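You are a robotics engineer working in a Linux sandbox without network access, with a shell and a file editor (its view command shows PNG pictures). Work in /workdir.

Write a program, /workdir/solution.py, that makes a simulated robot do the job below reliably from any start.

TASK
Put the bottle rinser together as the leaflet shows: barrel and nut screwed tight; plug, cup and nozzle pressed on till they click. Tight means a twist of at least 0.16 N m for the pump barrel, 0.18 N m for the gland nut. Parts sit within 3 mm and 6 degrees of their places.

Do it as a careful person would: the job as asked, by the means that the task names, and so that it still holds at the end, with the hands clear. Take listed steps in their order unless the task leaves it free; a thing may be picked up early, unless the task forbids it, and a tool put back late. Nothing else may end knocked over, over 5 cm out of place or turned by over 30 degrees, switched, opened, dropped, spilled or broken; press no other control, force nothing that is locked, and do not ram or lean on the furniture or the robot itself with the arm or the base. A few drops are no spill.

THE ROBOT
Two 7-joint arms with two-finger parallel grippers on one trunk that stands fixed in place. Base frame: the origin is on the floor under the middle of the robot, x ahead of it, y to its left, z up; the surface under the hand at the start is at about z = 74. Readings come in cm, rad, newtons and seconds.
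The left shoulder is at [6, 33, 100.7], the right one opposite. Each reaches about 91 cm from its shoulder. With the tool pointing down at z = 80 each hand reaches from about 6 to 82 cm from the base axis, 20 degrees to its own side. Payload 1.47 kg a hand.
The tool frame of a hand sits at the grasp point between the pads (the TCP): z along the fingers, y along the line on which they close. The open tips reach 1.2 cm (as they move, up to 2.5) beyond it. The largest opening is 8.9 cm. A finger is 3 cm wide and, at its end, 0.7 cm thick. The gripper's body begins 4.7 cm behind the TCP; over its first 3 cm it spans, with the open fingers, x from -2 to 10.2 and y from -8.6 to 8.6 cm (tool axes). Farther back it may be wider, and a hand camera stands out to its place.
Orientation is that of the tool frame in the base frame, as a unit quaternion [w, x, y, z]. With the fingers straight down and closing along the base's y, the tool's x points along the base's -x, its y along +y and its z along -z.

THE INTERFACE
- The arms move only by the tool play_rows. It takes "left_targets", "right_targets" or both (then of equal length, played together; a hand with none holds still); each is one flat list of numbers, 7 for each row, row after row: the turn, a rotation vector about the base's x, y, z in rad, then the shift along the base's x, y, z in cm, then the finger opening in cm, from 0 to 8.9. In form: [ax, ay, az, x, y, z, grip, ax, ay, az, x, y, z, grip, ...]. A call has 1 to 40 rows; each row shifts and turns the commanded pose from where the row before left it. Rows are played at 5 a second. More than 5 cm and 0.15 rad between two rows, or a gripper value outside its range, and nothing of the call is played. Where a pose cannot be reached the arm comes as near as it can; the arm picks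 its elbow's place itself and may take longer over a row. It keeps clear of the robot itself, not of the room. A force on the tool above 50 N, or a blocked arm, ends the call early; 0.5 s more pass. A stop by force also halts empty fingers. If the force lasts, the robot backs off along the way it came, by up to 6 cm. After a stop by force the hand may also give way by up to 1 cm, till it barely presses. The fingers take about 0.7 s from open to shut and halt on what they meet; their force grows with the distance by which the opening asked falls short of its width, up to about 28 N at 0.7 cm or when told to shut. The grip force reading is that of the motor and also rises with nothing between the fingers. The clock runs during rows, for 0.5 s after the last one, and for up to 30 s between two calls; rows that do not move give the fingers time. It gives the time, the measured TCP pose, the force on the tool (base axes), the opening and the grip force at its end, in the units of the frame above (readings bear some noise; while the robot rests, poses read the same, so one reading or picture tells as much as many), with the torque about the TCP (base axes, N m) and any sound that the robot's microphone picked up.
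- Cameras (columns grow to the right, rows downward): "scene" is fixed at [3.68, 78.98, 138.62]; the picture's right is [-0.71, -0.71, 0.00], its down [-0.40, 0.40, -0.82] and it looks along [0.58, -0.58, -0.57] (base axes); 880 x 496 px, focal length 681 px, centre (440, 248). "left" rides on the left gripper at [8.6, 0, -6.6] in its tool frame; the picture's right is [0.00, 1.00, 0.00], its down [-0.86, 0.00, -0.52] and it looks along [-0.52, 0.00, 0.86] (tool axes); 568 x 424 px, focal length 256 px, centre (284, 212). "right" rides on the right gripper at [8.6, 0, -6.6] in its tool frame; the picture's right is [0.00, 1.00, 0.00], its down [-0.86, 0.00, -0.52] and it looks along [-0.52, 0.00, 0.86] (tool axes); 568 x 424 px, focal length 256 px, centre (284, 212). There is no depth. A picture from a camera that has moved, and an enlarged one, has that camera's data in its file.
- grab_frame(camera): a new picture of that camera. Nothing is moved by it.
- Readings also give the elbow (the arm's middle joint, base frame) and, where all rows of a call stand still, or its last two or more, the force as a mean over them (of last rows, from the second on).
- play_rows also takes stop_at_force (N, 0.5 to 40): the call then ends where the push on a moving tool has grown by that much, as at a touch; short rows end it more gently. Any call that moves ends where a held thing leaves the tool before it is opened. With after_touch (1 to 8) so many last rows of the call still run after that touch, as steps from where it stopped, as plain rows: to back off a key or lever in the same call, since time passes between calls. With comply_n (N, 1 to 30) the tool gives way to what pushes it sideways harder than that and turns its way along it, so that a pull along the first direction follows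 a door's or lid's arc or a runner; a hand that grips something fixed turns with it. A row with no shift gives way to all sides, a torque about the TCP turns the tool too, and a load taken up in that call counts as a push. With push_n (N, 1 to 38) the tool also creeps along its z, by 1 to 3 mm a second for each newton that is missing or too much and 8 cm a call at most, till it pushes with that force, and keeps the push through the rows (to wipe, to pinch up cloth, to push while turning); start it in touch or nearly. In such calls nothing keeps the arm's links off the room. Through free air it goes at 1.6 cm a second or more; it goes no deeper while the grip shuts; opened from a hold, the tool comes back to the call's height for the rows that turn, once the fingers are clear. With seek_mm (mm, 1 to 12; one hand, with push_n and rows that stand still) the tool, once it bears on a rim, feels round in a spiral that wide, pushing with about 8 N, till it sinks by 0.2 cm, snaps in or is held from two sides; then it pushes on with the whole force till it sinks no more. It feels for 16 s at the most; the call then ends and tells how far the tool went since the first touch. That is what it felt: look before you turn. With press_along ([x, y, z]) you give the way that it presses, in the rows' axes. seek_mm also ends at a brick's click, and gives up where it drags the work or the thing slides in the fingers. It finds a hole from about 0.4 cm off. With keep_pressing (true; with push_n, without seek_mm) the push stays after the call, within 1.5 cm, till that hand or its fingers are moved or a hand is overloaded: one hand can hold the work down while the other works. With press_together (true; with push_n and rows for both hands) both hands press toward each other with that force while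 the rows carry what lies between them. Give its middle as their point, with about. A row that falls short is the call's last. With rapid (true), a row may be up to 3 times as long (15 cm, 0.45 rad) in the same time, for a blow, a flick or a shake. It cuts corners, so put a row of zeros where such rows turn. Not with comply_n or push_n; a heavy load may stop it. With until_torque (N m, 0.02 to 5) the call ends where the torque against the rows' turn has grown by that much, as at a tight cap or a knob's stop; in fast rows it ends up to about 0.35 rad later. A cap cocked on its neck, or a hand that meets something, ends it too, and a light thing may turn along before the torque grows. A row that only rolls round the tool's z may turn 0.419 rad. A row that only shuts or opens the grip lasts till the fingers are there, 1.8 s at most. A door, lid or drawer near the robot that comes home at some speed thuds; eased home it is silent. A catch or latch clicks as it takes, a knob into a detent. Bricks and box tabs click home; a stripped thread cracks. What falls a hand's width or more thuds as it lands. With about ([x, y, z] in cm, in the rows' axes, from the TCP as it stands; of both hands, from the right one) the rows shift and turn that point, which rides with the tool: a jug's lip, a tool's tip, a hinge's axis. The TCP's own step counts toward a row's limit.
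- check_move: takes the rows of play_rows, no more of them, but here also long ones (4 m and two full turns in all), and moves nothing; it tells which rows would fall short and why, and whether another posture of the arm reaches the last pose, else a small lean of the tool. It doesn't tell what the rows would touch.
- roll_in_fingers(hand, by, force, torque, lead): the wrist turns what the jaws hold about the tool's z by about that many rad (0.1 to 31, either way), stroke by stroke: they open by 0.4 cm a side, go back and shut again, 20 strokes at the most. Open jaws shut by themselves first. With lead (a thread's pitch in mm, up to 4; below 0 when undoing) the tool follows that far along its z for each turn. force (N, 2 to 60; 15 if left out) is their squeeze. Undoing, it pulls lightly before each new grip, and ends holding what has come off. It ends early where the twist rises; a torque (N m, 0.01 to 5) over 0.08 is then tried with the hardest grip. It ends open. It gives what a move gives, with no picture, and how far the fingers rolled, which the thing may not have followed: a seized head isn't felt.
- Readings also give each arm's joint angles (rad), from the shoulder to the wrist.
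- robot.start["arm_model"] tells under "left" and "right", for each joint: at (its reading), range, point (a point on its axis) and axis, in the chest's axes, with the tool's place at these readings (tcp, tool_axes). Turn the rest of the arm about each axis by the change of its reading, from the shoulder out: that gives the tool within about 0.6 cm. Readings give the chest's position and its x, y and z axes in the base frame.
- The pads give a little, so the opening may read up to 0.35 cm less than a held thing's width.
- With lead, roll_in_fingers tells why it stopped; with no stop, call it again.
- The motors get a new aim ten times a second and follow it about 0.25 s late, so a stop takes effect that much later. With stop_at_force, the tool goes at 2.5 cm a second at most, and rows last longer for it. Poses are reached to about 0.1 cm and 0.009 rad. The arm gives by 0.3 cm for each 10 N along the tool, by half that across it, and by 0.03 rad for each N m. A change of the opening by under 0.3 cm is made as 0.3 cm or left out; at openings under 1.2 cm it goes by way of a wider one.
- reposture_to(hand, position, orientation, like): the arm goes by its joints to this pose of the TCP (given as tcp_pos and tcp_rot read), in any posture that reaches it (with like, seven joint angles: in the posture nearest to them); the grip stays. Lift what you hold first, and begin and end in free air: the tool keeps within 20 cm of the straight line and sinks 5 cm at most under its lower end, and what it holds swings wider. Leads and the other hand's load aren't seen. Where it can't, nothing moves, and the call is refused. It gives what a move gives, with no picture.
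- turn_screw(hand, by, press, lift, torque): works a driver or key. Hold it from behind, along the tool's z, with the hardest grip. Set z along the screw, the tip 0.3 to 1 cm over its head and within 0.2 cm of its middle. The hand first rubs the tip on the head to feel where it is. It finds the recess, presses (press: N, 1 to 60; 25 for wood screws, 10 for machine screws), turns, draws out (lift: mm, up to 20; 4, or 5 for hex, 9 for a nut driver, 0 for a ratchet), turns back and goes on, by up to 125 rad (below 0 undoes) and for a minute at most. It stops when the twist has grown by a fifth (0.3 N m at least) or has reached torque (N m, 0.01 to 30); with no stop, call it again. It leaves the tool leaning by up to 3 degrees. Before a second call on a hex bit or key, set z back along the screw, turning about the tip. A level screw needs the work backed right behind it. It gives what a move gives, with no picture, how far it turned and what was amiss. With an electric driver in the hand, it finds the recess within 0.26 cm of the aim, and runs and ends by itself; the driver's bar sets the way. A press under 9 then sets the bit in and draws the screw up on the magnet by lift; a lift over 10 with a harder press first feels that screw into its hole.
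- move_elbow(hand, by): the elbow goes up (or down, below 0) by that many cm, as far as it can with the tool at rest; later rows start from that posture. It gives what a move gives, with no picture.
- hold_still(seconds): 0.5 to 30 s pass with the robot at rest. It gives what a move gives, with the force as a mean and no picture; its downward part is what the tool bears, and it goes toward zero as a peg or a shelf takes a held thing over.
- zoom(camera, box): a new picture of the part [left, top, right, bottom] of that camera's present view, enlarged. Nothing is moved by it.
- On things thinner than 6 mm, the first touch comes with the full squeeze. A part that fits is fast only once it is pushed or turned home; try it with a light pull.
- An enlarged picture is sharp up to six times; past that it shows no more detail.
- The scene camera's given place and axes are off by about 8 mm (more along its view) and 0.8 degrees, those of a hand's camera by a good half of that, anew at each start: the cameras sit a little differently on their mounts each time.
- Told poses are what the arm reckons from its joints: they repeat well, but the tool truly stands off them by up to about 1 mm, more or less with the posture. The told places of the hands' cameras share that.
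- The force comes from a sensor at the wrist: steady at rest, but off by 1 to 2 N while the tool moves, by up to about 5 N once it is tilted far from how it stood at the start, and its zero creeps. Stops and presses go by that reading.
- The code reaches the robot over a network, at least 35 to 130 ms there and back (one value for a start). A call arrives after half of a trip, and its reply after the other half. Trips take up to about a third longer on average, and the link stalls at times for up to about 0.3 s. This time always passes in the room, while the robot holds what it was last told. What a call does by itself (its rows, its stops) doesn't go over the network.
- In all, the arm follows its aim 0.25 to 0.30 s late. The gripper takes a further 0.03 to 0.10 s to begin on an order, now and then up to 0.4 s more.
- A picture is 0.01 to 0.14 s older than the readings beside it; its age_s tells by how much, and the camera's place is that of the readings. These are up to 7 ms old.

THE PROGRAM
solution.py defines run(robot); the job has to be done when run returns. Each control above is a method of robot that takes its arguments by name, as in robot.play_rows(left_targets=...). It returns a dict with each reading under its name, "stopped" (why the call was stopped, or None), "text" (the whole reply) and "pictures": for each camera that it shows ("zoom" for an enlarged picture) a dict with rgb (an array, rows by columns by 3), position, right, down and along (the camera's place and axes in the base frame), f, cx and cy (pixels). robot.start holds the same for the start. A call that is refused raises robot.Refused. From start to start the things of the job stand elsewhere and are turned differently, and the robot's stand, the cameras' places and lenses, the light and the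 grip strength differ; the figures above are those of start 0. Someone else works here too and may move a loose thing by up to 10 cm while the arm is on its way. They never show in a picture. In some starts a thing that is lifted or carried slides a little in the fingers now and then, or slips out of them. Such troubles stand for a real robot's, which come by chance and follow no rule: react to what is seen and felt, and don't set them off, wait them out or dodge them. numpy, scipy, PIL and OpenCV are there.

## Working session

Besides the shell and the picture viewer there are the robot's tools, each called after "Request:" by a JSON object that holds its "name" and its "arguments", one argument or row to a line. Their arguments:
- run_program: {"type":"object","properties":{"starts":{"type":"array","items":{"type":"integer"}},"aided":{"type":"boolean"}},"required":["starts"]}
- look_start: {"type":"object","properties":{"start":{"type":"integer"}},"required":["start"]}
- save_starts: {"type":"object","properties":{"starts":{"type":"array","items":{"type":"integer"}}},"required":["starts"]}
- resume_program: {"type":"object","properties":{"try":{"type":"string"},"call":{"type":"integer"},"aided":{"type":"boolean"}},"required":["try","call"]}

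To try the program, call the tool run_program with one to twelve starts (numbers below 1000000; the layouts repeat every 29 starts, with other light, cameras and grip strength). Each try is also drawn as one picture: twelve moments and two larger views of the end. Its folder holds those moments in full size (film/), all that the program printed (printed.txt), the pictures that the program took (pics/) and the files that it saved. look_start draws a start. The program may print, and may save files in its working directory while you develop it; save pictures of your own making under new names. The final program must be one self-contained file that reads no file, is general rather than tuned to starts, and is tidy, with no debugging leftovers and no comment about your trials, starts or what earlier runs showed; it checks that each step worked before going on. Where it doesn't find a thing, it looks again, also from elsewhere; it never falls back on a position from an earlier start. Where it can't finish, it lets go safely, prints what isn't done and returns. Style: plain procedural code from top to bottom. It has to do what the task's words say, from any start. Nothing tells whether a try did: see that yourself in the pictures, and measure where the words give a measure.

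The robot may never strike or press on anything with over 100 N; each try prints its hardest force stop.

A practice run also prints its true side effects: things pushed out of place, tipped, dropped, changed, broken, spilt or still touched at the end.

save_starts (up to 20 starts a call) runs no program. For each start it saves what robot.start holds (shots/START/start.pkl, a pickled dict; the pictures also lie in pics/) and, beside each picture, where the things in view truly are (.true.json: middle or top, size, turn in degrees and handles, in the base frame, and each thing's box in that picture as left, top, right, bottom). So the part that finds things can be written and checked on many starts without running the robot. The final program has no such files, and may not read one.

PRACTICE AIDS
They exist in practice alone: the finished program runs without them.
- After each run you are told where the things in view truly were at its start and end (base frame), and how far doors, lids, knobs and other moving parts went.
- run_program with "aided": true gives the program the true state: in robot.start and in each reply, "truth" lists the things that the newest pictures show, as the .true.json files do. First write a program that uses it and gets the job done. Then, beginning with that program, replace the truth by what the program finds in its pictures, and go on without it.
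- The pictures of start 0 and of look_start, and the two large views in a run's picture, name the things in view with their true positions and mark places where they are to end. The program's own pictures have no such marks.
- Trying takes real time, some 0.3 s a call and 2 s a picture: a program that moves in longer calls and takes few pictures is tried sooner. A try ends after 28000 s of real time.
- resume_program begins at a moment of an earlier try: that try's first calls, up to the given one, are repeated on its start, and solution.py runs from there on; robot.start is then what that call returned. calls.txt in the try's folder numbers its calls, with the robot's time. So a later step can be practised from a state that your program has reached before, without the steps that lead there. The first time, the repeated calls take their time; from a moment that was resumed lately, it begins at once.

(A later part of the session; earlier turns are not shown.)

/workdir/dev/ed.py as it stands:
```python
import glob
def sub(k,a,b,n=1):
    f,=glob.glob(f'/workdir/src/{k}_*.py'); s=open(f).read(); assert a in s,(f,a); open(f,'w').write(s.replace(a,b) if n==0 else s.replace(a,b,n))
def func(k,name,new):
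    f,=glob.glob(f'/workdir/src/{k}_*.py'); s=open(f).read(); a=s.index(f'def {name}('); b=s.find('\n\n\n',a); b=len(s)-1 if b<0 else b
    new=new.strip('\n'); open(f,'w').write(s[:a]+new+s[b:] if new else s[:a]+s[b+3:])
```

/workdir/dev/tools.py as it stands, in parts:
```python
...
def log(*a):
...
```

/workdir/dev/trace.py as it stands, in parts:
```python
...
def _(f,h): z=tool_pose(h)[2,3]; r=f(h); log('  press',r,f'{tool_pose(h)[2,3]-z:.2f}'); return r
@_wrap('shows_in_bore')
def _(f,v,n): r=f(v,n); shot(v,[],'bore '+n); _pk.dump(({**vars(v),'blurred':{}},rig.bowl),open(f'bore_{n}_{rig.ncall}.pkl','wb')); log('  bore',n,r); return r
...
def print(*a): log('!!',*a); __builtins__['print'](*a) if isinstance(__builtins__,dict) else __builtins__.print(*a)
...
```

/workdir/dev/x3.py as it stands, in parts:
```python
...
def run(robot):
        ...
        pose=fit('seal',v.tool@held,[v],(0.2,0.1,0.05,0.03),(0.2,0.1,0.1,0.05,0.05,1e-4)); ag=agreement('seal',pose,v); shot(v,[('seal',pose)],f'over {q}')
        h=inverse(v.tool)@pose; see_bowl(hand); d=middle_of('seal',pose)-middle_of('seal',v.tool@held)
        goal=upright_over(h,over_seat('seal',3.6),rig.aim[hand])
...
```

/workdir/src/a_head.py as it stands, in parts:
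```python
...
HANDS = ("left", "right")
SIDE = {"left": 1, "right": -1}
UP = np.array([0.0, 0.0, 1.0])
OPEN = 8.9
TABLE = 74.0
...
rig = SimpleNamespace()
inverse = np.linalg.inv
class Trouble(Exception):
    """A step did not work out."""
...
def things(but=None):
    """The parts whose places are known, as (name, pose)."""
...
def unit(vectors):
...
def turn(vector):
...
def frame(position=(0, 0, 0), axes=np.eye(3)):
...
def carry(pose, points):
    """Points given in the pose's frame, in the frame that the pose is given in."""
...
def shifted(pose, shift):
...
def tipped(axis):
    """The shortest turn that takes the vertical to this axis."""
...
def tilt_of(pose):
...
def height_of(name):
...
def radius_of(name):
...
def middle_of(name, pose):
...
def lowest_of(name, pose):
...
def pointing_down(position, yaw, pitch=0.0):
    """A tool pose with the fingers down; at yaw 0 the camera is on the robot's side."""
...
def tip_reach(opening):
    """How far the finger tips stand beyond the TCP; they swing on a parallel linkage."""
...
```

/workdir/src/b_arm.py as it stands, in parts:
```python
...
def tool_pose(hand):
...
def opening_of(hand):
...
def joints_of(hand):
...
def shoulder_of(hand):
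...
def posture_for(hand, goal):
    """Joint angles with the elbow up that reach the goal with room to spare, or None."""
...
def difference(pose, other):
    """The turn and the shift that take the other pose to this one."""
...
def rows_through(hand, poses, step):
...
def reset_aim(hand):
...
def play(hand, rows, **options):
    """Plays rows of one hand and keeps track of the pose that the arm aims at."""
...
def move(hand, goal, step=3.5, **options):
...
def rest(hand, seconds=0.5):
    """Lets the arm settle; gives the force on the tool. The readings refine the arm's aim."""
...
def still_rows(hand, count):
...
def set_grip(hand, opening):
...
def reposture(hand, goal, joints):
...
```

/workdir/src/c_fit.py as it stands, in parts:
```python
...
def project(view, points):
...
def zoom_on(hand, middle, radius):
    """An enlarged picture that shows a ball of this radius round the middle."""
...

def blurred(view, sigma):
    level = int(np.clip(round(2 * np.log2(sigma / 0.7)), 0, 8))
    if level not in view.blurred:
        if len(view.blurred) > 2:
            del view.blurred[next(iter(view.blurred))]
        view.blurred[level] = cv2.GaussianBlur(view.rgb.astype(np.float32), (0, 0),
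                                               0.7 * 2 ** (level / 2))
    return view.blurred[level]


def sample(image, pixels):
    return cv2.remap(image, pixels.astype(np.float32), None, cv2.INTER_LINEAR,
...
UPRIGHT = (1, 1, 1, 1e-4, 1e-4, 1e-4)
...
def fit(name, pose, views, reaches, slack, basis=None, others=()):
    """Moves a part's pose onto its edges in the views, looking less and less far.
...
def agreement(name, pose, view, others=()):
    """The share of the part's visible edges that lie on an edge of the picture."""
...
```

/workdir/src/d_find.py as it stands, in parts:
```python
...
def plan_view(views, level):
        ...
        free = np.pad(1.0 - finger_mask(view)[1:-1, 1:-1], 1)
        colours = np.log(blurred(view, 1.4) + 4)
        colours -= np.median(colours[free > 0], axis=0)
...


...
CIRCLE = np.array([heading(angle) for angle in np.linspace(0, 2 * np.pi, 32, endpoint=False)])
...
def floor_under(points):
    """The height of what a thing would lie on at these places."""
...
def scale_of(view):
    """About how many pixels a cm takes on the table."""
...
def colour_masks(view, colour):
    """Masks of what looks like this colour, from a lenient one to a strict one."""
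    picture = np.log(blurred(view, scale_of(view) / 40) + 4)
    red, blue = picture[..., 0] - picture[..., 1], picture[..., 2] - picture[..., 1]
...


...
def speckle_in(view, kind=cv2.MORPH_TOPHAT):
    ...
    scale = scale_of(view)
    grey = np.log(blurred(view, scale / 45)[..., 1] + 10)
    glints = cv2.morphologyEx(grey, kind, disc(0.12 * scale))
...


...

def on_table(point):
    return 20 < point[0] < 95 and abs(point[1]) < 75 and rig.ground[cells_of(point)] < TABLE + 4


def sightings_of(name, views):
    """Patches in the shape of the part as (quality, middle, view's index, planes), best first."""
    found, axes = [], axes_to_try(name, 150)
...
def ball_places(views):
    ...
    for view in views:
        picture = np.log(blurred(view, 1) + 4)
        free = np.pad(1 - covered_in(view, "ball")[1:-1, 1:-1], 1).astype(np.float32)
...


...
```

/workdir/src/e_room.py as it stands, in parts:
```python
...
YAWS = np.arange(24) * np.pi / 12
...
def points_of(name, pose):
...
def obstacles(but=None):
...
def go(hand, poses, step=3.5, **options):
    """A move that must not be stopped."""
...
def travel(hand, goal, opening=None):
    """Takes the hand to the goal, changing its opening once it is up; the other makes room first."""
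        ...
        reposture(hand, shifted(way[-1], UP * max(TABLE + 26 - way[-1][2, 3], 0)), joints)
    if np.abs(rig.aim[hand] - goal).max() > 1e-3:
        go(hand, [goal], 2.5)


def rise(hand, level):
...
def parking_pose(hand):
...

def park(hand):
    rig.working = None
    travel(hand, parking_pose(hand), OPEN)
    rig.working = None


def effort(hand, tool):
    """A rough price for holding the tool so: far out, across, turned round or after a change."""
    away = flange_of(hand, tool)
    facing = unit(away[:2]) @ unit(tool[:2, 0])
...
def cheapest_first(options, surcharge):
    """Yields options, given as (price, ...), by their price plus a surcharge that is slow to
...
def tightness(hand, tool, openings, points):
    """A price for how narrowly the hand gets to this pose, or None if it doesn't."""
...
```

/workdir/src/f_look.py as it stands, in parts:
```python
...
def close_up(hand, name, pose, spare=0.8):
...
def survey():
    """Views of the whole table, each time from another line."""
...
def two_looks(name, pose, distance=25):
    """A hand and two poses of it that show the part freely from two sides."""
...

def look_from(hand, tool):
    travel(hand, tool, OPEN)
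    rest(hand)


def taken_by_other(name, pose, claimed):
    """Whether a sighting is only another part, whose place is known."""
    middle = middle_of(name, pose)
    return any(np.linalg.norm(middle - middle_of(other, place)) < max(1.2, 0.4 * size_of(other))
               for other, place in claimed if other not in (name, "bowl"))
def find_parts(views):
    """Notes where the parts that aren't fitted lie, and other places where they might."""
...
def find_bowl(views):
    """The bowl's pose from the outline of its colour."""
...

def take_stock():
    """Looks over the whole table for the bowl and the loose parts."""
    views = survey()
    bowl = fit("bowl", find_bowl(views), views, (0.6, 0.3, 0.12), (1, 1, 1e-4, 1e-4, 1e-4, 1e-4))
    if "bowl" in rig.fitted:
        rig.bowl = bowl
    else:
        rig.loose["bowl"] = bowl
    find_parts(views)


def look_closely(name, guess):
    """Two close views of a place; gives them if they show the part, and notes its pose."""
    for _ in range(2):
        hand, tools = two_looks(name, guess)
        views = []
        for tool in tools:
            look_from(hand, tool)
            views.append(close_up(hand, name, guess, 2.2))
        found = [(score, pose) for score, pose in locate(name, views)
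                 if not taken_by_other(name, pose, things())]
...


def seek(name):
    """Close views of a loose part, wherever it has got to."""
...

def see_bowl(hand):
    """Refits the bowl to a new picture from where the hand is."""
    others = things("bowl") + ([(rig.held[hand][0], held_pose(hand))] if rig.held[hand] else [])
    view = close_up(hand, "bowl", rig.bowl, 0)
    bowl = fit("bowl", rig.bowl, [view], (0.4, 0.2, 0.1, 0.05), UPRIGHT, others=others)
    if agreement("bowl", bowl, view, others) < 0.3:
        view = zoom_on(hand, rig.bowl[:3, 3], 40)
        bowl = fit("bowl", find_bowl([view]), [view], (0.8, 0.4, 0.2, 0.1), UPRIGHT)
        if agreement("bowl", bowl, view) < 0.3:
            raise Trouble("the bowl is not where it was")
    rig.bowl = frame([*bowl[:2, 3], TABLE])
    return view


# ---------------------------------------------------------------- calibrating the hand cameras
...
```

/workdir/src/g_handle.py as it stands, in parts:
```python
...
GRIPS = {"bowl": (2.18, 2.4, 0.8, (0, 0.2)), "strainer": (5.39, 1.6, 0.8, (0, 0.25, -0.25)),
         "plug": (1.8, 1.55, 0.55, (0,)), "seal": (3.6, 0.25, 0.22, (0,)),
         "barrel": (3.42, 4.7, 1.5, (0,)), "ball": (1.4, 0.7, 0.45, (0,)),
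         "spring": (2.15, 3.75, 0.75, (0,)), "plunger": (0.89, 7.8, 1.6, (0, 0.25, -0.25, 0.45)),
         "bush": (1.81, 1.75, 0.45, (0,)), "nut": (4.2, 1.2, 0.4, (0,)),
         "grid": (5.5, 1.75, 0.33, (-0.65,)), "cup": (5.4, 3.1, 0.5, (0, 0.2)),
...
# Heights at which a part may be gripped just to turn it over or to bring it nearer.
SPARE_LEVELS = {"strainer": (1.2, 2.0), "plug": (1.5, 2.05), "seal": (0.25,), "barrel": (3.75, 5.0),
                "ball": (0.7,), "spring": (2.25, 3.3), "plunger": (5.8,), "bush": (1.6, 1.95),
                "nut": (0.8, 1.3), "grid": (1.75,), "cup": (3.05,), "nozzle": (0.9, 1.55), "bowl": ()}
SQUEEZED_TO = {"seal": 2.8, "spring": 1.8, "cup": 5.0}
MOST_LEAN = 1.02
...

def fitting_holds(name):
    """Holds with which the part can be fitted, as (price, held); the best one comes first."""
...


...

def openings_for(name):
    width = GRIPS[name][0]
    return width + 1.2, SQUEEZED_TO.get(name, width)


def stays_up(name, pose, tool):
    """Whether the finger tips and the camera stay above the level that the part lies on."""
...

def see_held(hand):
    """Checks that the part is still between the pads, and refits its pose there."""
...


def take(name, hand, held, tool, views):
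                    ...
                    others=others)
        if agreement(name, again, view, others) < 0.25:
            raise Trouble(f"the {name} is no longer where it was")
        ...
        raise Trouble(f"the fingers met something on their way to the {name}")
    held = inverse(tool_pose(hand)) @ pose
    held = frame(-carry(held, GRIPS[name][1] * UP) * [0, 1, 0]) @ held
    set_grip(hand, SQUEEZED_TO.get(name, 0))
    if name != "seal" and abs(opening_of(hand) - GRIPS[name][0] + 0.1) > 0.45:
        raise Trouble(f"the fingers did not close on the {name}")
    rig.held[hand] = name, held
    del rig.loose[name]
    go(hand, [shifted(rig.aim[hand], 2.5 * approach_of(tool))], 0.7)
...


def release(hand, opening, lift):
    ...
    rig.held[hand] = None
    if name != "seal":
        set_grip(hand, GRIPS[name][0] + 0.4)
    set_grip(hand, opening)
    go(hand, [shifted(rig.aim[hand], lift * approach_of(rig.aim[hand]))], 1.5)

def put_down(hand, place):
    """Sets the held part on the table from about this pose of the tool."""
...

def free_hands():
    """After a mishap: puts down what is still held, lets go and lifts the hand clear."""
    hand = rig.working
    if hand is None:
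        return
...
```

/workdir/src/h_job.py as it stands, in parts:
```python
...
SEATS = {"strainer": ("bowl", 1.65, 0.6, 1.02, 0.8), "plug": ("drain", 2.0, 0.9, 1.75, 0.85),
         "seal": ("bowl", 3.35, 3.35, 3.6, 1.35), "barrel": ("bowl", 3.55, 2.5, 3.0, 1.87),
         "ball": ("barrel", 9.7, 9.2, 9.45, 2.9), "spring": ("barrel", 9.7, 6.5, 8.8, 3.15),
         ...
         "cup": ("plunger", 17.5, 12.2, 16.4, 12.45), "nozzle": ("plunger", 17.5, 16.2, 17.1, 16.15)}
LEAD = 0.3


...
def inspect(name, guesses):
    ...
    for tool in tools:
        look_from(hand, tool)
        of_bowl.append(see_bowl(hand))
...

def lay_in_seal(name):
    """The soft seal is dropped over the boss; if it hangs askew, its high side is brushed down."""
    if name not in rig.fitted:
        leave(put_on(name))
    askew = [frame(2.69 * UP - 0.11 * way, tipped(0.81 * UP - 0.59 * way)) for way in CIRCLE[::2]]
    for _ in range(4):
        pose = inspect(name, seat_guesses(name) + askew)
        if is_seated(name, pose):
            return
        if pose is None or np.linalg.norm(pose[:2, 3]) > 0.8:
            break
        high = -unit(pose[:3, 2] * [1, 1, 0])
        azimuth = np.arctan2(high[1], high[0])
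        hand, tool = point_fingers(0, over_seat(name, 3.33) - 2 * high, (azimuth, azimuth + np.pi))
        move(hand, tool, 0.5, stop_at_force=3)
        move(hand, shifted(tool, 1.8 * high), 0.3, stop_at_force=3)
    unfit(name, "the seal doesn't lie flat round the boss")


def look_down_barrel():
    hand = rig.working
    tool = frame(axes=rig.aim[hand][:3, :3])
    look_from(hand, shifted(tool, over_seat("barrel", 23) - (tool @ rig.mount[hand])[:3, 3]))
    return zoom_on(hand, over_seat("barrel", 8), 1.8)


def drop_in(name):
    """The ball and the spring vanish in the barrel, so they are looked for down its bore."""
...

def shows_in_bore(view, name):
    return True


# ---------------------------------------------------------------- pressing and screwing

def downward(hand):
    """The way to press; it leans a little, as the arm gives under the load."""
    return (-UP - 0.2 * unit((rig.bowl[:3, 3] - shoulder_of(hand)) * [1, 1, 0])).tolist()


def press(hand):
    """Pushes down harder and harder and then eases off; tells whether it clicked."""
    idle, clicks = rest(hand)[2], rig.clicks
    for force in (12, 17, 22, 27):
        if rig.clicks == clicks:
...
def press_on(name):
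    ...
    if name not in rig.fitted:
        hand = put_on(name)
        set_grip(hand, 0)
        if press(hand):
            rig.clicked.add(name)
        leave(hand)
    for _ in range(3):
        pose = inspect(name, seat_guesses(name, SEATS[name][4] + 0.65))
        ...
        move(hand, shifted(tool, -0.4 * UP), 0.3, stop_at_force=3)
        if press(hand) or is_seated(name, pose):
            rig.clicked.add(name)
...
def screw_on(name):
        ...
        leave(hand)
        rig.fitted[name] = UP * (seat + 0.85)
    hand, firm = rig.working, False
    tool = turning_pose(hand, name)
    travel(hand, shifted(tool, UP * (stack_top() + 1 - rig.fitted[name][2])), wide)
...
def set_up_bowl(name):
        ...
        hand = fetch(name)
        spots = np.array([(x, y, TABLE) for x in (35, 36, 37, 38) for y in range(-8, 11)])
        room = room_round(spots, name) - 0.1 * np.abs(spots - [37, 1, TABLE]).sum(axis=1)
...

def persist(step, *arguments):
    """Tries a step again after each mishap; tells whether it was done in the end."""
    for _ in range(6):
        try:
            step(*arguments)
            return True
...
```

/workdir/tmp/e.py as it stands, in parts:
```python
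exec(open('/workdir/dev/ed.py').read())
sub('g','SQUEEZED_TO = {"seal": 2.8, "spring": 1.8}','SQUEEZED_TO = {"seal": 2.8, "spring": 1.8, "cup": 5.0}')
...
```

```bash
cd /workdir && cp -r src tmp/src_034 && python3 - <<'EOF'
exec(open('/workdir/dev/ed.py').read())
# ---- pictures: small cache
func('c','blurred','''
def blurred(view, sigma):
    level = int(np.clip(round(2 * np.log2(sigma / 0.7)), 0, 8))
    if level not in view.blurred:
        view.blurred[level] = cv2.GaussianBlur(view.rgb, (0, 0), 0.7 * 2 ** (level / 2))
    return view.blurred[level]


def log_colours(view, sigma, dark=4):
    return np.log(cv2.GaussianBlur(view.rgb.astype(np.float32), (0, 0), max(sigma, 0.7)) + dark)
''')
sub('d','np.log(blurred(view, 1.4) + 4)','log_colours(view, 1.4)')
sub('d','np.log(blurred(view, scale_of(view) / 40) + 4)','log_colours(view, scale_of(view) / 40)')
sub('d','np.log(blurred(view, scale / 45)[..., 1] + 10)','log_colours(view, scale / 45, 10)[..., 1]')
sub('d','np.log(blurred(view, 1) + 4)','log_colours(view, 1)')
func('d','on_table','''
def on_table(point):
    """Whether a part could be there; the leaflet shows pictures of all of them."""
    ahead, aside, _ = carry(inverse(rig.leaflet), point)
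    return 20 < point[0] < 95 and abs(point[1]) < 75 and (ahead < -0.6 or abs(aside) > 24)
''')
# ---- room
sub('e','''    if np.abs(rig.aim[hand] - goal).max() > 1e-3:
        go(hand, [goal], 2.5)
''','''    if np.abs(rig.aim[hand] - goal).max() > 1e-3:
        go(hand, [goal], 2.5, **({"stop_at_force": 10} if rig.held[hand] else {}))
''')
func('e','park','''
def park(hand):
    """Takes the empty hand aside, and brings its elbow back if that has swung far round."""
    rig.working, pose = None, parking_pose(hand)
    travel(hand, pose, OPEN)
    if abs(joints_of(hand)[0] - posture_for(hand, pose)[0]) > 1.3:
        reposture(hand, pose, posture_for(hand, pose))
    rig.working = None
''')
# ---- looking
func('f','look_from','''
def look_from(hand, tool):
    if abs(joints_of(hand)[0]) > 2.5:
        if rig.working not in (None, hand):
            park(rig.working)
        park(hand)
    travel(hand, tool, OPEN)
    rest(hand)
''')
func('f','take_stock','''
def take_stock():
    """Looks over the whole table, and into the bowl, for the loose parts."""
    views = survey()
    if "bowl" in rig.fitted:
        hand, tools = two_looks("bowl", rig.bowl, 22)
        for tool in tools:
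            look_from(hand, tool)
            views.append(see_bowl(hand))
    else:
        rig.loose["bowl"] = fit("bowl", find_bowl(views), views, (0.6, 0.3, 0.12), (1, 1) + (1e-4,) * 4)
    find_parts(views)
''')
sub('f','''        hand, tools = two_looks(name, guess)
        views = []
''','''        try:
            hand, tools = two_looks(name, guess)
        except Trouble:
            return None
        views = []
''')
func('f','see_bowl','''
def see_bowl(hand):
    """Refits the bowl to a new picture from where the hand is."""
    others = things("bowl") + ([(rig.held[hand][0], held_pose(hand))] if rig.held[hand] else [])
    view = close_up(hand, "bowl", rig.bowl, 0)
    bowl = fit("bowl", rig.bowl, [view], (0.4, 0.2, 0.1, 0.05), UPRIGHT, others=others)
    if agreement("bowl", bowl, view, others) < 0.25:
        wide = zoom_on(hand, rig.bowl[:3, 3], 40)
        bowl = fit("bowl", find_bowl([wide]), [wide], (0.8, 0.4, 0.2, 0.1), UPRIGHT)
        if agreement("bowl", bowl, wide) < 0.25 or np.linalg.norm(bowl - rig.bowl) > 12:
            raise Trouble("the bowl is not where it was")
    rig.bowl = frame([*bowl[:2, 3], TABLE])
    return view
''')
# ---- handling
sub('g','"seal": (3.6, 0.25, 0.22, (0,)),','"seal": (0.66, 0.25, 0.15, (0.6, 0.75)),')
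sub('g','"seal": (0.25,), ','"seal": (), ')
sub('g','SQUEEZED_TO = {"seal": 2.8, "spring": 1.8, "cup": 5.0}','SQUEEZED_TO = {"spring": 1.8}')
func('g','fitting_holds','''
def wall_hold(pitch, side, depth):
    """The seal stays round only if it is held by its wall; a finger's corner fits into its hole."""
    corner = frame([-1.5, 0, tip_reach(GRIPS["seal"][0])], pointing_down((0, 0, 0), 0, pitch)[:3, :3].T)
    return corner @ frame([-depth / np.tan(2 * pitch), 1.46 * side, depth - height_of("seal")])


def fitting_holds(name):
    """Holds with which the part can be fitted, as (price, held); the best one comes first."""
    _, level, depth, pitches = GRIPS[name]
    if name == "seal":
        return [(0, wall_hold(pitch, side, level + depth)) for pitch in pitches for side in (-1, 1)]
    asides = {"grid": (0.9,), "plug": (0,), "ball": (0, 0.6, -0.6, 1, -1)}.get(name, (0, 0.6, -0.6))
    return [(abs(pitch) + abs(aside) + 5 * higher, hold_of(name, pitch, level, aside, depth - higher))
            for pitch in pitches for aside in asides for higher in (0, 0.1)]
''')
func('g','openings_for','''
def openings_for(name):
    """The fingers' opening on their way to the part, and on it."""
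    width = GRIPS[name][0]
    return width + (1.0 if name == "seal" else 1.2), SQUEEZED_TO.get(name, width)
''')
func('g','see_held','''
def is_gripped(hand, name):
    """Whether the fingers stand as far apart as they do on this part; the cup gives a little."""
    expected = GRIPS[name][0] - (0.35 if name == "cup" else 0.1)
    return abs(opening_of(hand) - expected) < (0.2 if name == "spring" else 0.4)


def see_held(hand):
    """Checks that the part is still between the pads, and refits its pose there.

    One picture says little about distance, so unless the part has slid down or swung round,
    it is moved only across the line of sight.
    """
    name, held = rig.held[hand]
    if not is_gripped(hand, name):
        raise Trouble(f"the {name} is not held as it should be")
    if name in ("bowl", "ball", "cup"):
        return
    view, reaches = close_up(hand, name, shifted(held_pose(hand), -0.3 * UP), 1), (0.2, 0.1, 0.05, 0.03)
    pose, gripped = view.tool @ held, carry(view.tool, [0, 0, tip_reach(GRIPS[name][0]) - 0.4])
    sight, across = unit(gripped - view.camera[:3, 3]), view.tool[:3, 1]
    basis = frame(gripped, np.c_[np.cross(across, sight), across, sight])

    def refitted(start, swing=1e-4):
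        if name == "spring":
            return start
        return fit(name, start, [view], reaches[1:], (0.1, 0.05, 1e-4, 1e-4, swing, 1e-4), basis)

    options = [(0, refitted(pose))]
    for slide in np.arange(0.25, GRIPS[name][2] + 0.9, 0.45):
        slid = fit(name, shifted(pose, -slide * UP), [view], reaches, (1e-4, 1e-4, 0.3) + (1e-4,) * 3)
        if abs(slid[2, 3] - pose[2, 3]) > 0.2:
            options.append((0.04, refitted(slid)))
    for swing in (0, 0.15, -0.15) if name not in ("spring", "seal") else ():
        swung = refitted(basis @ frame(axes=turn([0, swing, 0])) @ inverse(basis) @ pose, 0.1)
        angle = np.linalg.norm(difference(swung, pose)[:3])
        if angle > 0.02:
            options.append((0.06 + 0.4 * angle, swung))
    score, pose = max(((agreement(name, option, view) - doubt, option) for doubt, option in options),
                      key=lambda option: option[0])
    if score > 0.22:
        rig.held[hand] = name, inverse(view.tool) @ pose
    elif name != "spring":
        raise Trouble(f"the {name} is not seen between the fingers")
''')
sub('g','if agreement(name, again, view, others) < 0.25:','if agreement(name, again, view, others) < 0.17:')
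sub('g','''    held = inverse(tool_pose(hand)) @ pose
    held = frame(-carry(held, GRIPS[name][1] * UP) * [0, 1, 0]) @ held
    set_grip(hand, SQUEEZED_TO.get(name, 0))
    if name != "seal" and abs(opening_of(hand) - GRIPS[name][0] + 0.1) > 0.45:
        raise Trouble(f"the fingers did not close on the {name}")
    rig.held[hand] = name, held
''','''    truly = inverse(tool_pose(hand)) @ pose
    set_grip(hand, SQUEEZED_TO.get(name, 0))
    if not is_gripped(hand, name):
        raise Trouble(f"the fingers did not close on the {name}")
    rig.held[hand] = name, shifted(truly, (held - truly)[:3] @ [0, 0, GRIPS[name][1], 1] * [0, 1, 0])
''')
sub('g','''    if name != "seal":
        set_grip(hand, GRIPS[name][0] + 0.4)
''','''    if name != "seal":
        set_grip(hand, GRIPS[name][0] + 0.4)
''')
func('g','put_down','''
def lower(hand, goal, beyond):
    """Goes down to the goal and a little beyond it, till the tool touches something."""
    if not move(hand, shifted(goal, 0.7 * UP), 0.5, stop_at_force=3)["stopped"]:
        move(hand, shifted(goal, -beyond * UP), 0.2, stop_at_force=2.5)
    rest(hand)


def put_down(hand, place):
    """Sets the held part on the table from about this pose of the tool."""
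    name = rig.held[hand][0]
    travel(hand, shifted(place, 2.5 * UP))
    rest(hand)
    see_held(hand)
    held = rig.held[hand][1]
    if tilt_of(place @ held) < 0.3:
        place = upright_over(held, (place @ held)[:3, 3], place)
    lower(hand, shifted(place, UP * (TABLE - lowest_of(name, place @ held))), 0.3)
    rig.loose[name] = shifted(held_pose(hand), UP * (TABLE - lowest_of(name, held_pose(hand))))
    release(hand, openings_for(name)[0] + (0.6 if name != "seal" else 0), 3)
''')
func('g','fetch','''
def shift_seal(pose):
    """Takes the seal round its outside, too lightly to squash it, and sets it down a little aside."""
    points, middle = obstacles("seal"), middle_of("seal", pose)
    start = np.array([*middle[:2], lowest_of("seal", pose)])
    spots = start + 4.5 * CIRCLE
    floors = floor_under(spots[:, None] + np.r_[2.2 * CIRCLE, CIRCLE])
    room = np.linalg.norm(spots[:, None, :2] - points[:, :2], axis=2).min(axis=1, initial=6)
    best = np.argmax(room - 5 * np.ptp(floors, axis=1) - abs(floors.max(axis=1) - start[2]))
    end = np.array([*spots[best, :2], floors[best].max()])
    tools = [pointing_down(start + UP * (tip_reach(3.5) + 0.05), yaw) for yaw in YAWS]
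    options = [(effort(hand, tool), hand, tool) for hand in HANDS for tool in tools]
    for hand, tool in cheapest_first(options, lambda hand, tool: tightness(hand, tool, (4.6, 3.5), points)):
        travel(hand, shifted(tool, 2.5 * UP), 4.6)
        lower(hand, tool, 0)
        set_grip(hand, 3.42)
        over = shifted(tool, UP * (max(end[2] - start[2], 0) + 1.1))
        play(hand, rows_through(hand, [over, shifted(over, (end - start) * [1, 1, 0])], 0.8))
        lower(hand, shifted(rig.aim[hand], UP * (end[2] - start[2] + tool[2, 3] - rig.aim[hand][2, 3])), -0.1)
        set_grip(hand, 4.6)
        rig.loose["seal"] = frame([*rig.aim[hand][:2, 3], end[2]])
        return rise(hand, rig.aim[hand][2, 3] + 3)
    raise Trouble("the fingers can't get at the seal")


def fetch(name):
    """Gets the part into a hand, ready to be fitted; stands it up or frees it first if it has to."""
    for _ in range(6):
        views = seek(name)
        pose = rig.loose[name]
        for hand, held, tool in grasps_of(name, pose, fitting_holds(name)):
            take(name, hand, held, tool, views)
            return hand
        if name == "seal":
            shift_seal(pose)
        elif plan := plan_standing(name, pose) or plan_laying(name, pose):
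            take(name, *plan[:3], views)
            put_down(plan[0], plan[3])
        else:
            raise Trouble(f"the fingers can't get at the {name}")
    raise Trouble(f"the {name} won't come to lie as it should")
''')
func('g','free_hands','')
s=open('/workdir/src/g_handle.py').read().rstrip('\n')+'\n'; open('/workdir/src/g_handle.py','w').write(s)
# ---- job
sub('h','"seal": ("bowl", 3.35, 3.35, 3.6, 1.35), "barrel": ("bowl", 3.55, 2.5, 3.0, 1.87),','"seal": ("bowl", 3.6, 3.2, 3.5, 1.35), "barrel": ("bowl", 3.55, 2.5, 3.05, 1.87),')
sub('h','LEAD = 0.3\n','''LEAD, THREAD = 0.3, 0.85
ASIDES = ((0, 0), (-0.12, 0), (0.12, 0), (0, 0.12), (0, -0.12), (-0.22, 0), (0.22, 0))
''')
func('h','hover','''
def see_guide(hand, name):
    """The middle of what guides the held part into its seat."""
    guide = SEATS[name][0]
    pose, others = fitted_pose(guide), things(guide) + [(name, held_pose(hand))]
    if guide == "bowl":
        return pose[:3, 3]
    view = zoom_on(hand, pose[:3, 3] + UP * (height_of(guide) - 0.3), 1.2 + min(radius_of(guide), 2))
    ahead = unit((pose - view.camera)[:3, 3] * [1, 1, 0])
    fits = [fit(guide, shifted(pose, off * ahead), [view], reaches, (0.2, 0.2) + (1e-4,) * 4, others=others)
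            for off, reaches in ((0, (0.2, 0.1, 0.05, 0.03)), *((k / 10, (0.05, 0.03)) for k in range(-2, 3)))]
    scores = [agreement(guide, seen, view, others) for seen in fits]
    return np.array([*(fits[np.argmax(scores)] if max(scores) > 0.3 else pose)[:2, 3], TABLE])


def hover(hand, name):
    """Holds the part over the rinser and looks at both."""
    tool = fitting_pose(hand, name)
    for _ in range(3):
        before = rig.bowl
        travel(hand, upright_over(rig.held[hand][1], over_seat(name, stack_top() + 5), tool))
        rest(hand)
        see_held(hand)
        if name != "grid":
            see_bowl(hand)
        if np.linalg.norm(rig.bowl - before) < 1.5:
            break
''')
func('h','put_on','''
def enter(hand, name, aside):
    """Lowers the held part into its seat, this far aside in the tool's axes; tells if it went in."""
    _, entry, bottom, entered, _ = SEATS[name]
    hover(hand, name)
    held = rig.held[hand][1]
    goal = upright_over(held, see_guide(hand, name) + entry * UP, rig.aim[hand])
    goal = shifted(goal, unit(goal[:3, :2].T * [1, 1, 0]).T @ aside)
    go(hand, [shifted(goal, UP * (rig.aim[hand] - goal)[2, 3])])
    if not move(hand, goal, 0.5, stop_at_force=4)["stopped"]:
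        align(hand, goal, held[:3, 3])
        move(hand, shifted(rig.aim[hand], UP * (bottom - entry)), 0.25 if entry - bottom < 3 else 0.4,
             stop_at_force=3)
    rest(hand)
    if name == "barrel" and held_pose(hand)[2, 3] > TABLE + entered:
        see_held(hand)
    return held_pose(hand)[2, 3] < TABLE + entered


def put_on(name, pressed=False):
    """Fetches the part and gets it into its seat; gives the hand, which still holds it."""
    hand, presses = fetch(name), 0
    for aside in ASIDES[:3 if name == "cup" else None]:
        if enter(hand, name, aside):
            presses += 1
            if not pressed or press(hand, name) or name == "cup" or presses > 2:
                return hand
    raise Trouble(f"the {name} won't go in")


def count_as_fitted(name):
    height = SEATS[name][4] + (THREAD if name in ("barrel", "nut") else 0)
    rig.fitted[name] = over_seat(name, height) - rig.bowl[:3, 3]
''')
func('h','leave','''
def leave(hand):
    """Lets go of a part that is in its seat."""
    name = rig.held[hand][0]
    count_as_fitted(name)
    release(hand, 2.7 if name == "plug" else openings_for(name)[0], 2)
''')
func('h','lay_in_seal','''
def lay_in_seal(name):
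    """The seal is dropped over the boss; if it hangs askew, its high side is brushed down.

    Once it is all round the boss, the barrel takes it down the rest of the way.
    """
    if name not in rig.fitted:
        leave(put_on(name))
    askew = [frame(height * UP - 0.11 * way, tipped(rise * UP - 0.55 * way))
             for way in CIRCLE[::3] for height, rise in ((2.69, 0.81), (2.3, 1.4))]
    for count in range(4):
        pose = inspect(name, seat_guesses(name) + askew)
        if pose is None or np.linalg.norm(pose[:2, 3]) > 0.8:
            break
        if is_seated(name, pose) or count == 3 or points_of(name, pose)[:, 2].max() < 3.3:
            return
        high = -unit(pose[:3, 2] * [1, 1, 0])
        azimuth = np.arctan2(high[1], high[0])
        hand, tool = point_fingers(0, over_seat(name, 3.33) - 2 * high, (azimuth, azimuth + np.pi))
        move(hand, tool, 0.5, stop_at_force=3)
        move(hand, shifted(tool, 1.8 * high), 0.3, stop_at_force=3)
    unfit(name, "the seal is not round the boss")
''')
func('h','shows_in_bore','''
def shows_in_bore(view, name):
    """The ball shows as a grey disc on the red boss, the spring as a bright ring high up."""
    def colours(radii, height):
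        points = fitted_pose("barrel")[:3, 3] + np.array(radii)[:, None, None] * CIRCLE
        points[..., 2] = TABLE + height
        return sample(log_colours(view, 1.5), project(view, points))

    if name == "ball":
        red, green, _ = np.median(colours((0.3, 0.4, 0.5), 3.6), axis=(0, 1))
        return red - green < 0.4
    light = colours(np.arange(0.7, 1.2, 0.015), 7.55)[..., 1]
    darkest = np.maximum(np.minimum.accumulate(light), np.minimum.accumulate(light[::-1])[::-1])
    return np.median((light - darkest).max(axis=0)) > 0.4
''')
func('h','press','''
def press(hand, name):
    """Pushes down harder and harder and then eases off; tells whether the part clicked."""
    idle, clicks = rest(hand)[2], rig.clicks
    for force in (12, 17, 22, 27):
        if rig.clicks == clicks:
            play(hand, still_rows(hand, 5), push_n=force, press_along=downward(hand))
    if rig.clicks > clicks:
        rig.clicked.add(name)
    for _ in range(12):
        load = rest(hand)[2] - idle
        if load < 2.5:
            break
        move(hand, shifted(rig.aim[hand], UP * max(0.03 * load, 0.3)))
    return name in rig.clicked
''')
sub('h','''        hand = put_on(name)
        set_grip(hand, 0)
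        if press(hand):
            rig.clicked.add(name)
        leave(hand)
''','''        leave(put_on(name, pressed=True))
''')
sub('h','if press(hand) or is_seated(name, pose):','if not press(hand, name) and is_seated(name, pose):')
sub('h','''        rig.fitted[name] = UP * (seat + 0.85)
''','')
sub('h','''    hand, firm = rig.working, False
''','''    hand, firm = rig.working or "right", False
''')
sub('h','''    hand = rig.working
    for yaw in yaws:''','''    hand = rig.working or "right"
    for yaw in yaws:''')
func('h','look_down_barrel','''
def look_down_barrel():
    hand = rig.working or "right"
    away = rig.bowl[:3, 3] - shoulder_of(hand)
    tool = pointing_down((0, 0, 0), np.arctan2(away[1], away[0]) + np.pi / 2 * SIDE[hand])
    look_from(hand, shifted(tool, fitted_pose("barrel")[:3, 3] + 21 * UP - (tool @ rig.mount[hand])[:3, 3]))
    return zoom_on(hand, over_seat("barrel", 8), 1.8)
''')
sub('h','for y in range(-8, 11)])','for y in range(-8, 11)])')
sub('h','''def persist(step''','''def note_fall(hand):
    """Notes where a part that has left the fingers is to be looked for: in its seat, or below them."""
    name, pose = rig.held[hand][0], held_pose(hand)
    rig.held[hand] = None
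    if name != "bowl" and np.linalg.norm((pose[:3, 3] - over_seat(name, 0))[:2]) < 2.5:
        count_as_fitted(name)
    else:
        rig.loose[name] = shifted(pose, UP * (floor_under(pose[:3, 3]) - lowest_of(name, pose)))


def free_hands():
    """After a mishap: puts down what is still held, lets go and lifts the hand clear."""
    hand = rig.working
    if hand is None:
        return
    rest(hand, 1)
    reset_aim(hand)
    if rig.held[hand] and opening_of(hand) > rig.grip[hand] + 0.2:
        name, held = rig.held[hand]
        now = np.arctan2(rig.aim[hand][2, 0], -rig.aim[hand][2, 2])
        for place in chain(*(places_for(name, hand, held, lean) for lean in (pitch_of(held), now))):
            try:
                put_down(hand, place)
            except Trouble:
                reset_aim(hand)
            break
    if rig.held[hand]:
        note_fall(hand)
    if rig.grip[hand] < opening_of(hand) - 0.15:
        set_grip(hand, opening_of(hand) + 1)
    for _ in range(2):
        move(hand, shifted(rig.aim[hand], UP * max(TABLE + 12 - rig.aim[hand][2, 3], 0)), 2)


def persist(step''')
sub('h','for _ in range(6):\n        try:\n            step','for _ in range(10):\n        try:\n            step')
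EOF
cat > tmp/r2.py <<'EOF'
exec(open('/workdir/dev/lib.py').read())
for f in sorted(glob.glob('runs/03[24]_*/bore_*.pkl')):
    v,b=pickle.load(open(f,'rb')); v=SimpleNamespace(**v); rig.bowl=b; rig.fitted={'barrel':1.87*UP}
    def colours(radii,height):
        points = fitted_pose("barrel")[:3, 3] + np.array(radii)[:, None, None] * CIRCLE
        points[..., 2] = TABLE + height
        return sample(log_colours(v, 1.5), project(v, points))
    r,g,_=np.median(colours((0.3,0.4,0.5),3.6),axis=(0,1)); r2,g2,_=np.median(colours((0.8,0.9),3.2),axis=(0,1))
    light = colours(np.arange(0.7, 1.2, 0.015), 7.55)[..., 1]
    darkest = np.maximum(np.minimum.accumulate(light), np.minimum.accumulate(light[::-1])[::-1])
    print(f[5:],f'{r-g:.2f} {r2-g2:.2f} ring {np.median((light-darkest).max(axis=0)):.2f}',shows_in_bore(v,'ball'),shows_in_bore(v,'spring'),np.degrees(np.arctan2(v.tool[1,0],v.tool[0,0])).round(),v.camera[:3,3]-b[:3,3])
EOF
python3 tmp/r2.py
```

```text
032_start0/bore_ball_580.pkl 0.10 0.62 ring 0.50 True True 60.0 [-0.005  0.04  22.944]
032_start0/bore_spring_681.pkl 0.11 0.48 ring 1.22 True True 60.0 [-0.044  0.052 22.964]
034_start1/bore_ball_821.pkl 0.10 0.60 ring 0.44 True True -45.0 [-0.062 -0.007 23.018]
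034_start1/bore_spring_861.pkl 0.15 0.62 ring 1.12 True True 45.0 [-0.031  0.011 22.987]
034_start11/bore_ball_482.pkl 0.08 0.56 ring 0.44 True True 15.0 [-0.005  0.01  22.982]
034_start11/bore_spring_521.pkl 0.06 0.47 ring 1.12 True True 45.0 [-0.028  0.072 23.004]
034_start12/bore_ball_502.pkl 0.10 0.65 ring 0.50 True True 60.0 [-0.021  0.025 22.945]
034_start12/bore_spring_567.pkl 0.09 0.55 ring 1.07 True True 60.0 [ 0.05   0.015 22.962]
034_start2/bore_ball_553.pkl 0.18 0.72 ring 0.47 True True 60.0 [ 0.042 -0.031 23.016]
034_start2/bore_spring_600.pkl 0.17 0.66 ring 1.31 True True 75.0 [-0.023 -0.009 23.005]
034_start6/bore_ball_487.pkl 0.14 0.66 ring 0.45 True True 30.0 [-0.066 -0.04  22.979]
034_start6/bore_spring_526.pkl 0.14 0.59 ring 1.21 True True 60.0 [ 0.021 -0.017 22.979]
034_start8/bore_ball_509.pkl 0.13 0.60 ring 0.47 True True 30.0 [-0.047  0.081 22.98 ]
034_start8/bore_spring_576.pkl 0.13 0.57 ring 1.24 True True 45.0 [-0.021 -0.034 22.942]
```

```bash
cd /workdir && python3 - <<'EOF'
exec(open('/workdir/dev/ed.py').read())
sub('h','''        red, green, _ = np.median(colours((0.3, 0.4, 0.5), 3.6), axis=(0, 1))
        return red - green < 0.4
    light = colours(np.arange(0.7, 1.2, 0.015), 7.55)[..., 1]''','''        redness = [np.median(colours(radii, 3.4) @ [1, -1, 0]) for radii in ((0.3, 0.5), (0.8, 0.9))]
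        return redness[1] - redness[0] > 0.2
    light = colours(np.arange(0.85, 1.2, 0.015), 7.55)[..., 1]''')
sub('h','.max(axis=0)) > 0.4','.max(axis=0)) > 0.55')
EOF
sed -i 's/np.arange(0.7, 1.2/np.arange(0.85, 1.2/' tmp/r2.py; python3 tmp/r2.py | cut -c1-80; timeout 550 python3 tmp/p1.py 2>&1 | cut -c1-420
```

```text
032_start0/bore_ball_580.pkl 0.10 0.62 ring 0.02 True False 60.0 [-0.005  0.04  
032_start0/bore_spring_681.pkl 0.11 0.48 ring 1.12 True True 60.0 [-0.044  0.052
034_start1/bore_ball_821.pkl 0.10 0.60 ring 0.01 True False -45.0 [-0.062 -0.007
034_start1/bore_spring_861.pkl 0.15 0.62 ring 1.02 True True 45.0 [-0.031  0.011
034_start11/bore_ball_482.pkl 0.08 0.56 ring 0.02 True False 15.0 [-0.005  0.01 
034_start11/bore_spring_521.pkl 0.06 0.47 ring 1.02 True True 45.0 [-0.028  0.07
034_start12/bore_ball_502.pkl 0.10 0.65 ring 0.03 True False 60.0 [-0.021  0.025
034_start12/bore_spring_567.pkl 0.09 0.55 ring 1.02 True True 60.0 [ 0.05   0.01
034_start2/bore_ball_553.pkl 0.18 0.72 ring 0.02 True False 60.0 [ 0.042 -0.031 
034_start2/bore_spring_600.pkl 0.17 0.66 ring 1.22 True True 75.0 [-0.023 -0.009
034_start6/bore_ball_487.pkl 0.14 0.66 ring 0.01 True False 30.0 [-0.066 -0.04  
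034_start6/bore_spring_526.pkl 0.14 0.59 ring 1.09 True True 60.0 [ 0.021 -0.017
034_start8/bore_ball_509.pkl 0.13 0.60 ring 0.03 True False 30.0 [-0.047  0.081 
034_start8/bore_spring_576.pkl 0.13 0.57 ring 1.16 True True 45.0 [-0.021 -0.034
0 look 0.0s seal: direct l b0.75 lean43 roll0 cl0.60 0.3s | plunger: direct r b0.25 lean14 roll0 cl0.60 0.0s
1 look 0.1s seal: direct l b0.75 lean43 roll0 cl0.60 0.2s | barrel(0): STAND l b0.45 lean26 roll0 cl0.60 -> [39. 20.] lean26 1.3s | plunger: direct r b0.25 lean14 roll0 cl0.60 0.1s
2 look 0.0s strainer: direct l b-0.00 lean12 roll0 cl0.60 0.1s | plug(90): STAND r b-0.62 lean54 roll0 cl0.60 -> [ 40. -22.] lean36 0.1s | seal: direct l b0.75 lean43 roll0 cl0.60 0.3s | nut: direct r b-0.00 lean4 roll0 cl0.60 0.0s
3 look 0.0s strainer: direct l b-0.25 lean6 roll0 cl0.60 0.0s | seal: direct l b0.75 lean19 roll0 cl0.60 0.1s | barrel(90): LAY l b-1.57 lean30 roll-29 cl0.60 -> [40. 20.] lean0 0.9s | nut: direct r b-0.00 lean22 roll0 cl0.60 0.0s | cup(54): LAY r b1.55 lean34 roll0 cl0.60 -> [ 40. -20.] lean34 0.3s
5 look 0.0s seal: direct l b0.75 lean43 roll0 cl0.60 0.3s | barrel(90): STAND l b0.96 lean35 roll0 cl0.60 -> [39. 19.] lean55 0.2s | plunger: direct r b0.25 lean14 roll0 cl0.60 0.2s
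6 look 0.0s seal: direct l b0.75 lean22 roll0 cl0.60 0.1s | barrel(90): STAND l b-0.80 lean44 roll0 cl0.60 -> [41. 20.] lean46 0.1s | plunger: direct r b0.25 lean14 roll0 cl0.60 0.0s | nut: direct r b-0.00 lean25 roll0 cl0.60 0.0s
7 look 0.1s seal: direct l b0.75 lean18 roll0 cl0.35 0.1s | barrel(0): STAND l b0.45 lean26 roll-0 cl0.60 -> [39. 20.] lean26 0.4s | plunger: direct r b0.25 lean14 roll-0 cl0.60 0.0s | bush: direct l b-0.00 lean40 roll0 cl0.60 0.2s | cup: direct r b0.20 lean11 roll0 cl0.60 0.1s
8 look 0.1s seal: direct l b0.60 lean57 roll6 cl0.60 0.3s | spring(80): STAND r b0.96 lean25 roll0 cl0.60 -> [ 39. -19.] lean55 0.2s | plunger: direct r b0.25 lean14 roll0 cl0.60 0.0s
9 look 0.0s seal: direct r b0.75 lean43 roll26 cl0.35 0.2s | plunger: direct r b0.25 lean14 roll0 cl0.60 0.0s | cup: direct r b-0.00 lean56 roll0 cl0.60 0.0s
10 look 0.0s seal(0): NONE 0.2s | barrel(0): STAND r b0.45 lean26 roll0 cl0.60 -> [ 37. -21.] lean26 0.4s | nut: direct r b-0.00 lean23 roll0 cl0.60 0.0s
11 look 0.0s strainer: direct l b-0.25 lean8 roll0 cl0.60 0.0s | seal: direct l b0.75 lean43 roll0 cl0.60 0.3s | barrel(90): STAND l b-0.80 lean44 roll0 cl0.60 -> [41. 20.] lean46 0.1s | plunger: direct r b0.25 lean14 roll0 cl0.60 0.0s | cup(0): STAND l b0.62 lean36 roll0 cl0.60 -> [39. 19.] lean36 0.2s
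12 look 0.1s strainer: direct l b-0.00 lean12 roll0 cl0.60 0.0s | seal: direct l b0.75 lean43 roll0 cl0.60 0.3s | barrel(0): STAND r b0.45 lean26 roll0 cl0.57 -> [ 37. -21.] lean26 1.4s | spring(90): STAND r b0.96 lean35 roll0 cl0.60 -> [ 41. -22.] lean55 0.1s | plunger: direct r b0.25 lean14 roll0 cl0.60 0.1s | cup: direct r b0.20 lean11 roll0 cl0.60 0.0s
13 look 0.1s strainer: direct l b-0.00 lean16 roll0 cl0.60 0.0s | seal: direct l b0.75 lean43 roll0 cl0.60 0.3s | nut: direct r b-0.00 lean24 roll0 cl0.60 0.0s | cup(55): STAND r b0.96 lean12 roll-12 cl0.60 -> [ 39. -19.] lean55 0.1s
15 look 0.1s seal: direct l b0.75 lean43 roll0 cl0.60 0.3s | plunger: direct r b0.25 lean14 roll0 cl0.60 0.0s | bush: direct r b-0.00 lean36 roll0 cl0.60 0.0s | cup: direct l b0.20 lean11 roll0 cl0.60 0.0s
```

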